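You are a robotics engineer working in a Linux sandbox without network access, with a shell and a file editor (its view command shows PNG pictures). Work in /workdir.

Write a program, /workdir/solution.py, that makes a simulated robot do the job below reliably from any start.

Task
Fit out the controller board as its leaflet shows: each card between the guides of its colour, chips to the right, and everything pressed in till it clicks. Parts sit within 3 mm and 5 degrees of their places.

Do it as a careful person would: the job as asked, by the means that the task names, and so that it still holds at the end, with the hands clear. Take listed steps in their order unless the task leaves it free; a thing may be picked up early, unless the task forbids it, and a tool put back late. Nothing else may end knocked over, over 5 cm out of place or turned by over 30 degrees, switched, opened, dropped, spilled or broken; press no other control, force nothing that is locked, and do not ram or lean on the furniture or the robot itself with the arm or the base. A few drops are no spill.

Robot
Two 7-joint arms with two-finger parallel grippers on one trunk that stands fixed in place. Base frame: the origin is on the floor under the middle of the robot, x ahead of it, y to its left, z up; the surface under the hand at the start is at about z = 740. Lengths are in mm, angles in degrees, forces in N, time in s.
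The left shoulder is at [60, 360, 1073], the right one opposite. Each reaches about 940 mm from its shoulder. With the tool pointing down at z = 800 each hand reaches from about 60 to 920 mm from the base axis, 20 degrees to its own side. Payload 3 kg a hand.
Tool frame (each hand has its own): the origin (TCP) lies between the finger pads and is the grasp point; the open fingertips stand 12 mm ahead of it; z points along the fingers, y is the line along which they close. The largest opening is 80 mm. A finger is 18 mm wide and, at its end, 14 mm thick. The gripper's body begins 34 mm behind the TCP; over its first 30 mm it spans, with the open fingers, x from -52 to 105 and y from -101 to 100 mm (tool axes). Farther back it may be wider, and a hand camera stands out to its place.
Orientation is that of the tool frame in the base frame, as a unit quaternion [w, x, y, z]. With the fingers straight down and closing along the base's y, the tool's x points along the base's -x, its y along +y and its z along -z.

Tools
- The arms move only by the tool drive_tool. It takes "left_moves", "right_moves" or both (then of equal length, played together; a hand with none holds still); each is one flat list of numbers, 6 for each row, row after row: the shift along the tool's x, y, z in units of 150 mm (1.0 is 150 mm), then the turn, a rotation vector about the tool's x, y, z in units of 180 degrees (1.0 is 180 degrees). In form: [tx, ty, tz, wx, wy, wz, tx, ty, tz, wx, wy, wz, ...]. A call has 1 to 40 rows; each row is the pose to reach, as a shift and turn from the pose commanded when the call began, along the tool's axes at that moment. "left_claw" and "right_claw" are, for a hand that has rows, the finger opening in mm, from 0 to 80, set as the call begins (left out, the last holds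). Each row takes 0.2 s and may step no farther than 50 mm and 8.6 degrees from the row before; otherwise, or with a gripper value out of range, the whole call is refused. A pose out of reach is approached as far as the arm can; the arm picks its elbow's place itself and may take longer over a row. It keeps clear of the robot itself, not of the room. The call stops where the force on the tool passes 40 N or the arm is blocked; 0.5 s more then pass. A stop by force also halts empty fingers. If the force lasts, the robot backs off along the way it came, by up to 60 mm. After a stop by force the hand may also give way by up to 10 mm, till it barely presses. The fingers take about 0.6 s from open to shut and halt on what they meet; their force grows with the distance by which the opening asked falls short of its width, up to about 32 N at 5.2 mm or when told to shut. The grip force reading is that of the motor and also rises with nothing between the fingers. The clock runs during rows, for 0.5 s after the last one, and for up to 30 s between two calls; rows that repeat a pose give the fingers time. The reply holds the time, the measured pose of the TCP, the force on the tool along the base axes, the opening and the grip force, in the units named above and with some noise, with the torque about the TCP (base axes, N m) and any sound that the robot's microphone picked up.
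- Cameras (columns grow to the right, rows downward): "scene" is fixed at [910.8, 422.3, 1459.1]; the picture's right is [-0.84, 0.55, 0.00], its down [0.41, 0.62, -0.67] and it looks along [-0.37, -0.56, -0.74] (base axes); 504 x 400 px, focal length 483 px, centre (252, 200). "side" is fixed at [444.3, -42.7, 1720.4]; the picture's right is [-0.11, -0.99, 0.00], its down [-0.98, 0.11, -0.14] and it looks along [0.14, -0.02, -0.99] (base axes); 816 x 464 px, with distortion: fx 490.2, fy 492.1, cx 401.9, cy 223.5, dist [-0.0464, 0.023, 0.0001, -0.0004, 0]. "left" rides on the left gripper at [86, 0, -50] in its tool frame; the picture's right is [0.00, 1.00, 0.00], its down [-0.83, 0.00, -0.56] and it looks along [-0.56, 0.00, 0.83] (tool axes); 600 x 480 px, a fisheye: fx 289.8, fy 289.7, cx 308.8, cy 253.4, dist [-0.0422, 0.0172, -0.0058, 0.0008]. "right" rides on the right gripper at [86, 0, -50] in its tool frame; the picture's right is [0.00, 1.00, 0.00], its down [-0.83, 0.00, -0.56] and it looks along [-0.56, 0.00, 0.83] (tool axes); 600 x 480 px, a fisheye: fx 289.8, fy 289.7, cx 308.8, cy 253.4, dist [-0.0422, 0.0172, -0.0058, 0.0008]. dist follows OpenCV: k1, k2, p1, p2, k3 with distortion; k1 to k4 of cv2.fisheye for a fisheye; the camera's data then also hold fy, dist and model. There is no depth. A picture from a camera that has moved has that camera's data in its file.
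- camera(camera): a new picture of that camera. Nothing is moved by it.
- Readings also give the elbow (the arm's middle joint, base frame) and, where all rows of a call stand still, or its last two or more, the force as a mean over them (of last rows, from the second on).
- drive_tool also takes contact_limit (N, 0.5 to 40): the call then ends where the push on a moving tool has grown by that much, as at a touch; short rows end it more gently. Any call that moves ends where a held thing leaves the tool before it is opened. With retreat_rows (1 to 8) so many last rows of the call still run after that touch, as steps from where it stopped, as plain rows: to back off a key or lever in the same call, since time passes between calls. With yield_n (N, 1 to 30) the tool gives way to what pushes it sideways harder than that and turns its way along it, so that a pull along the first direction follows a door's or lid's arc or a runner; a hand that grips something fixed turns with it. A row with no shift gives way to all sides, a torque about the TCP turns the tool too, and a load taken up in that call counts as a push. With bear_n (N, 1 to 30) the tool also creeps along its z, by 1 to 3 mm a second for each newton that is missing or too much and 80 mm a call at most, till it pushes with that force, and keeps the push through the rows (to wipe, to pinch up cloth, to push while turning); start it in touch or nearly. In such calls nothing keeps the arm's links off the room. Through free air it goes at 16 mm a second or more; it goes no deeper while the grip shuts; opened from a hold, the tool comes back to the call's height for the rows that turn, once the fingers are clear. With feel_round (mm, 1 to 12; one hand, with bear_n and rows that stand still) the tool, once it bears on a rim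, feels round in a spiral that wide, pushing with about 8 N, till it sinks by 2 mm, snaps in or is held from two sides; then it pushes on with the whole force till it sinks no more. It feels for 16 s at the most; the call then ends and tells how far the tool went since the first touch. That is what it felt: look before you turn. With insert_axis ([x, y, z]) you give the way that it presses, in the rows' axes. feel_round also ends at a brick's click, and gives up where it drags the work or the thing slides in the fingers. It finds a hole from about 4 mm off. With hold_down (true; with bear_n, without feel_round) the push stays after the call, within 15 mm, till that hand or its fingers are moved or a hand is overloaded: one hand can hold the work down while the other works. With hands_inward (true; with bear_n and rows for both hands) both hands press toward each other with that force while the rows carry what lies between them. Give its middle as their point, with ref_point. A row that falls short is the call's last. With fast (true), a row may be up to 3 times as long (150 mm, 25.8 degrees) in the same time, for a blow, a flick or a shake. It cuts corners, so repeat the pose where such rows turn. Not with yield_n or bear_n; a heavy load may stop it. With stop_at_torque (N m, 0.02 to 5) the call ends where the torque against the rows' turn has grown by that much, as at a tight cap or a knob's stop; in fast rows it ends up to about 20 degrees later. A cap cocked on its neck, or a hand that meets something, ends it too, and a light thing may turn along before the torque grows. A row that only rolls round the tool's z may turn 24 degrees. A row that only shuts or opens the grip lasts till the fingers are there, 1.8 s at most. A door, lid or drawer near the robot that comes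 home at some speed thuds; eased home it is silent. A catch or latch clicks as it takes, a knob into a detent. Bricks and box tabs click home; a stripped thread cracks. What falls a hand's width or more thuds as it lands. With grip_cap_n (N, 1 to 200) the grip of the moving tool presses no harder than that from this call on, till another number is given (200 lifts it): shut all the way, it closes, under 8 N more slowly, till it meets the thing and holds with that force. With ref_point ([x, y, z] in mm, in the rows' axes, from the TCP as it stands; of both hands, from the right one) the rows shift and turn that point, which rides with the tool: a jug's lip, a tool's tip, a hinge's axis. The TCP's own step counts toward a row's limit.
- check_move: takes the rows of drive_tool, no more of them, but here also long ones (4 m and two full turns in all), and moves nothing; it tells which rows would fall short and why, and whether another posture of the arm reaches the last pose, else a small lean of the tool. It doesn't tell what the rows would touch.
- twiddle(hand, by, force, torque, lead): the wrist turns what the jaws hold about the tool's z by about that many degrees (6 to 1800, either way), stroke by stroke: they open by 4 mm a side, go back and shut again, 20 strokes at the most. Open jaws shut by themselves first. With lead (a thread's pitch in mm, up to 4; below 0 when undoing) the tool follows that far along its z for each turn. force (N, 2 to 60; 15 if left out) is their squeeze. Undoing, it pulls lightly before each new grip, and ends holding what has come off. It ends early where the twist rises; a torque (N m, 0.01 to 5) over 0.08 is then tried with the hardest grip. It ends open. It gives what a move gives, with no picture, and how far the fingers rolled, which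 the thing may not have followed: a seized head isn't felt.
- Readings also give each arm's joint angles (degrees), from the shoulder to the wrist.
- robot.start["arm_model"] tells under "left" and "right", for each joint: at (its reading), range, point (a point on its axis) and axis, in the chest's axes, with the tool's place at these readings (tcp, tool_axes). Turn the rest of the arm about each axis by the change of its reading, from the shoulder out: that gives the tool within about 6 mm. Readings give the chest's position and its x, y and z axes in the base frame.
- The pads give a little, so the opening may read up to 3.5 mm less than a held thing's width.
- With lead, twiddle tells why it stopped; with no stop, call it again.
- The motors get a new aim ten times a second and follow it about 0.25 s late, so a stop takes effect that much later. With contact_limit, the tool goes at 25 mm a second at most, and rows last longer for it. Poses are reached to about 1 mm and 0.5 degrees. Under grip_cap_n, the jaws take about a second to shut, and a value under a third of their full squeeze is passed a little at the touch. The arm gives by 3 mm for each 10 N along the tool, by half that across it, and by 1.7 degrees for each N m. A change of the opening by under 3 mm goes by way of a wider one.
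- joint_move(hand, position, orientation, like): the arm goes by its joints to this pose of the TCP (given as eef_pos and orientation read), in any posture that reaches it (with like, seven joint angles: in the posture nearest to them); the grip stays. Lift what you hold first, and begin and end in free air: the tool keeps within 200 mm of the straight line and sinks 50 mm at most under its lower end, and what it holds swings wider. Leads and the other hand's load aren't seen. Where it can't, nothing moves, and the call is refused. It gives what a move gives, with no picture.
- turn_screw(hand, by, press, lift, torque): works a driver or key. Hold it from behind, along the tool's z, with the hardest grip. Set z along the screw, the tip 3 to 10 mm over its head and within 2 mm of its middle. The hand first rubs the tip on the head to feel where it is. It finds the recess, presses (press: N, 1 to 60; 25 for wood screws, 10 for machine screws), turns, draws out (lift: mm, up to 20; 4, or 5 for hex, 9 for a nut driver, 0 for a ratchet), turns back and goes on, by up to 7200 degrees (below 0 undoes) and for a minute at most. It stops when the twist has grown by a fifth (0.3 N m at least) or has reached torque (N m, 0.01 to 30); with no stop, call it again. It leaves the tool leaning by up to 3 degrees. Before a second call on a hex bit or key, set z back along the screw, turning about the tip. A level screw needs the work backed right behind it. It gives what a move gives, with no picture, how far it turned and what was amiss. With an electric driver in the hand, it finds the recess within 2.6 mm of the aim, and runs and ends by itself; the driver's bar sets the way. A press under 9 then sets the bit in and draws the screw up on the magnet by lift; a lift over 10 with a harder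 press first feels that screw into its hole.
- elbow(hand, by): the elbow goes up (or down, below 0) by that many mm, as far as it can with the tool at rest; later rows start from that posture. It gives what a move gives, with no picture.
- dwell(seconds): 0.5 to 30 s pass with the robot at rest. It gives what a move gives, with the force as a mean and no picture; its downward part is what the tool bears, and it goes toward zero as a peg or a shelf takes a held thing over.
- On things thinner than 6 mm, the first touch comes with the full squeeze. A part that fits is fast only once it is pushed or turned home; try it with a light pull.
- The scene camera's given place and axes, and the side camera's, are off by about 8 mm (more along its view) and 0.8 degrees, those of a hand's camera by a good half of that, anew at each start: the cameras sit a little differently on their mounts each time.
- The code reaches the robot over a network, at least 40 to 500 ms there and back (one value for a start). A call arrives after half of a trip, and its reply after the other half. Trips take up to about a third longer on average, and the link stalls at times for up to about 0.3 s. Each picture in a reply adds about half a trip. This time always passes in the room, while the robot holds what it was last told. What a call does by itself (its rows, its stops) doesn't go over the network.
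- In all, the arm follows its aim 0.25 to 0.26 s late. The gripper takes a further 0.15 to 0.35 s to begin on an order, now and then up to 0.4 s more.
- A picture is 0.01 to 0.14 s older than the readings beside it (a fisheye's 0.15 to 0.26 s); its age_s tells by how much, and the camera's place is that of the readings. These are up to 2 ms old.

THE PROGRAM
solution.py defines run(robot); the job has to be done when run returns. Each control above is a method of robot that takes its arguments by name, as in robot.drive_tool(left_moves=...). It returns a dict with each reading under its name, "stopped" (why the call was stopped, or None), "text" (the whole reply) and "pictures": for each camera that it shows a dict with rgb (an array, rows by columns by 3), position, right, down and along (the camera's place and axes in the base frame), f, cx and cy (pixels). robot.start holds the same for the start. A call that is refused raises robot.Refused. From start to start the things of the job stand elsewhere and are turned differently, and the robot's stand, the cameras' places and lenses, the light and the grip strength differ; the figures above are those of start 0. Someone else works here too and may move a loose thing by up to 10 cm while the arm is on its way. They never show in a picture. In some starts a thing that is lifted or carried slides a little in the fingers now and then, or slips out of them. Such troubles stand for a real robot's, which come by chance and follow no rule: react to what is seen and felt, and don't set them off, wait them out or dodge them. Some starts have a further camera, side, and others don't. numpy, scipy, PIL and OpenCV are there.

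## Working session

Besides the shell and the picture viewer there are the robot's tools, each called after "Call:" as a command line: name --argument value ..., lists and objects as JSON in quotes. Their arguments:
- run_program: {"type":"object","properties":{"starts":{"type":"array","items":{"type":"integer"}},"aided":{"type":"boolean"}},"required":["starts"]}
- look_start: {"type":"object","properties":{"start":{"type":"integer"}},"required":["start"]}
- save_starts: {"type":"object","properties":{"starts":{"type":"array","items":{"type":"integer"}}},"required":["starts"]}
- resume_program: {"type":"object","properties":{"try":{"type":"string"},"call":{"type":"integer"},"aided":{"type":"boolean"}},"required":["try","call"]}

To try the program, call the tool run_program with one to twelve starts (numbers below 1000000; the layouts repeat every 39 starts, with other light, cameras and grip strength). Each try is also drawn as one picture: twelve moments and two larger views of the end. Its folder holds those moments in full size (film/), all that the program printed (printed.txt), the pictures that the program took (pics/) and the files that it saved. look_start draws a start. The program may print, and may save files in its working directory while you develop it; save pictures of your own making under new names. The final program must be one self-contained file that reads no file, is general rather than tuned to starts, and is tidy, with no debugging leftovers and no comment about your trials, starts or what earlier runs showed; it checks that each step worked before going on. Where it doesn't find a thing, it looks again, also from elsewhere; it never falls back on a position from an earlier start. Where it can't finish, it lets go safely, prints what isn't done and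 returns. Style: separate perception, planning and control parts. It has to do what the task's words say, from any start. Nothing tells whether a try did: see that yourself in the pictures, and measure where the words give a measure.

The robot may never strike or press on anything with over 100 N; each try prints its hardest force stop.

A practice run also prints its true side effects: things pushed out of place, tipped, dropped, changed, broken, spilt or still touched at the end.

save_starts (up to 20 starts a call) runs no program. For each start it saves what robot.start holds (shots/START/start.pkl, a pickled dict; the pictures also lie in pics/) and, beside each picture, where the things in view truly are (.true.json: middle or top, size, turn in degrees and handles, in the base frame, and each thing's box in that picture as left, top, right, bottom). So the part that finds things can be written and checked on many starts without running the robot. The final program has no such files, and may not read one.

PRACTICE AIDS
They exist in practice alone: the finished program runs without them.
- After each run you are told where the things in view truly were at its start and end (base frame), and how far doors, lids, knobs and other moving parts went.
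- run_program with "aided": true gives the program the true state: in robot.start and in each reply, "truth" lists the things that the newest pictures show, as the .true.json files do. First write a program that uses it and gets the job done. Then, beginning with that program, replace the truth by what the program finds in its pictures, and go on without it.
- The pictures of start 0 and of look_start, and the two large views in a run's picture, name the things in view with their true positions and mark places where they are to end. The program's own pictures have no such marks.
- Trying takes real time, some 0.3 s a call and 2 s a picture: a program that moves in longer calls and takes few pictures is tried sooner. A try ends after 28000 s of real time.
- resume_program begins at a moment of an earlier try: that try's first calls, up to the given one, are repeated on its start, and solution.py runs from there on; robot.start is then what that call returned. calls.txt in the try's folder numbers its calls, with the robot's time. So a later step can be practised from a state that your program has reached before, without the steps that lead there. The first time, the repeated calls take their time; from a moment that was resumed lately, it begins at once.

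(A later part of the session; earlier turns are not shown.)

View /workdir/runs/055_start770/film.png

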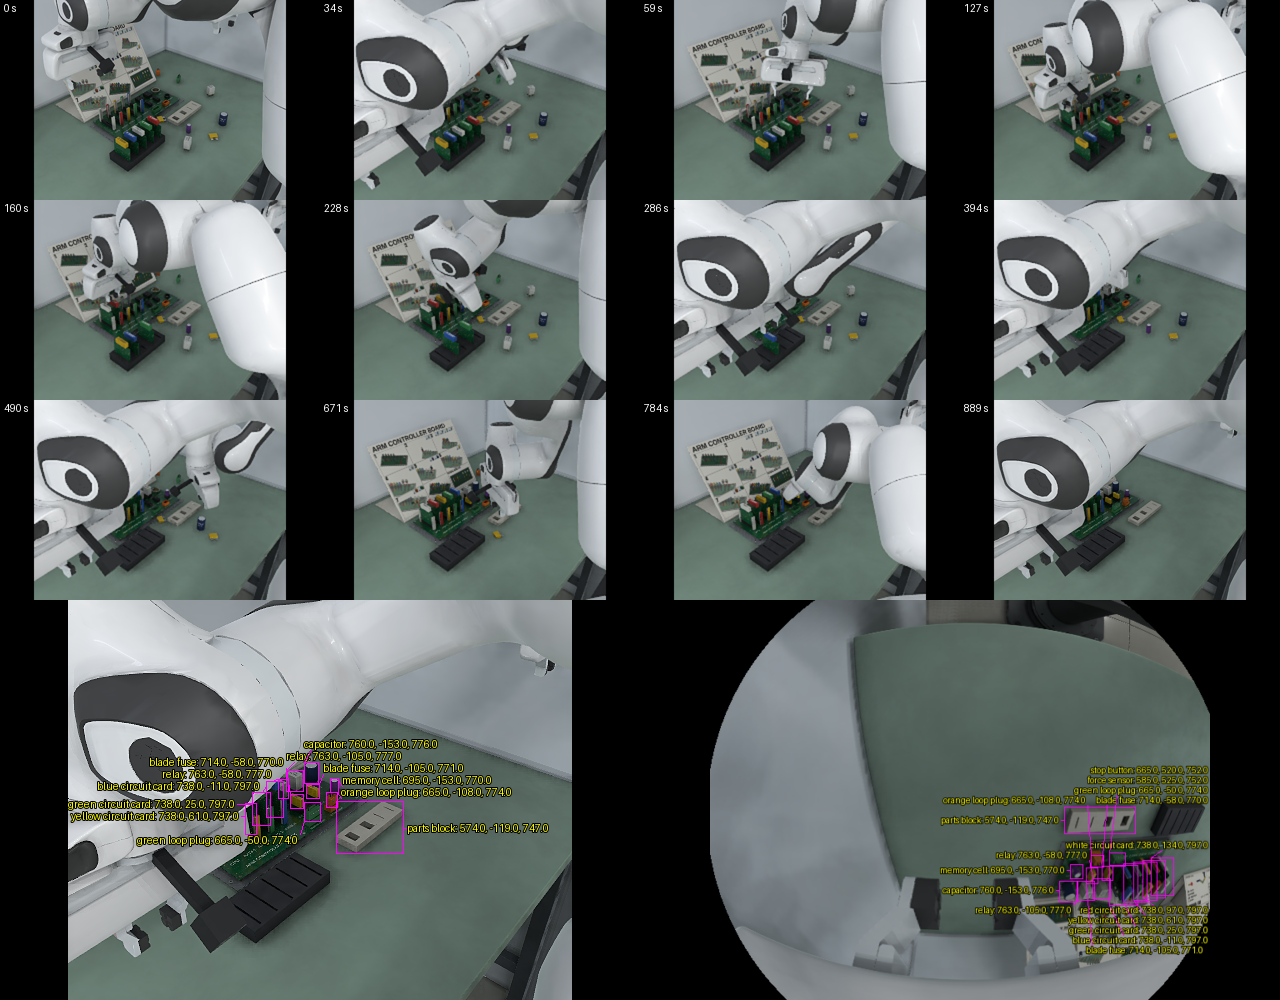

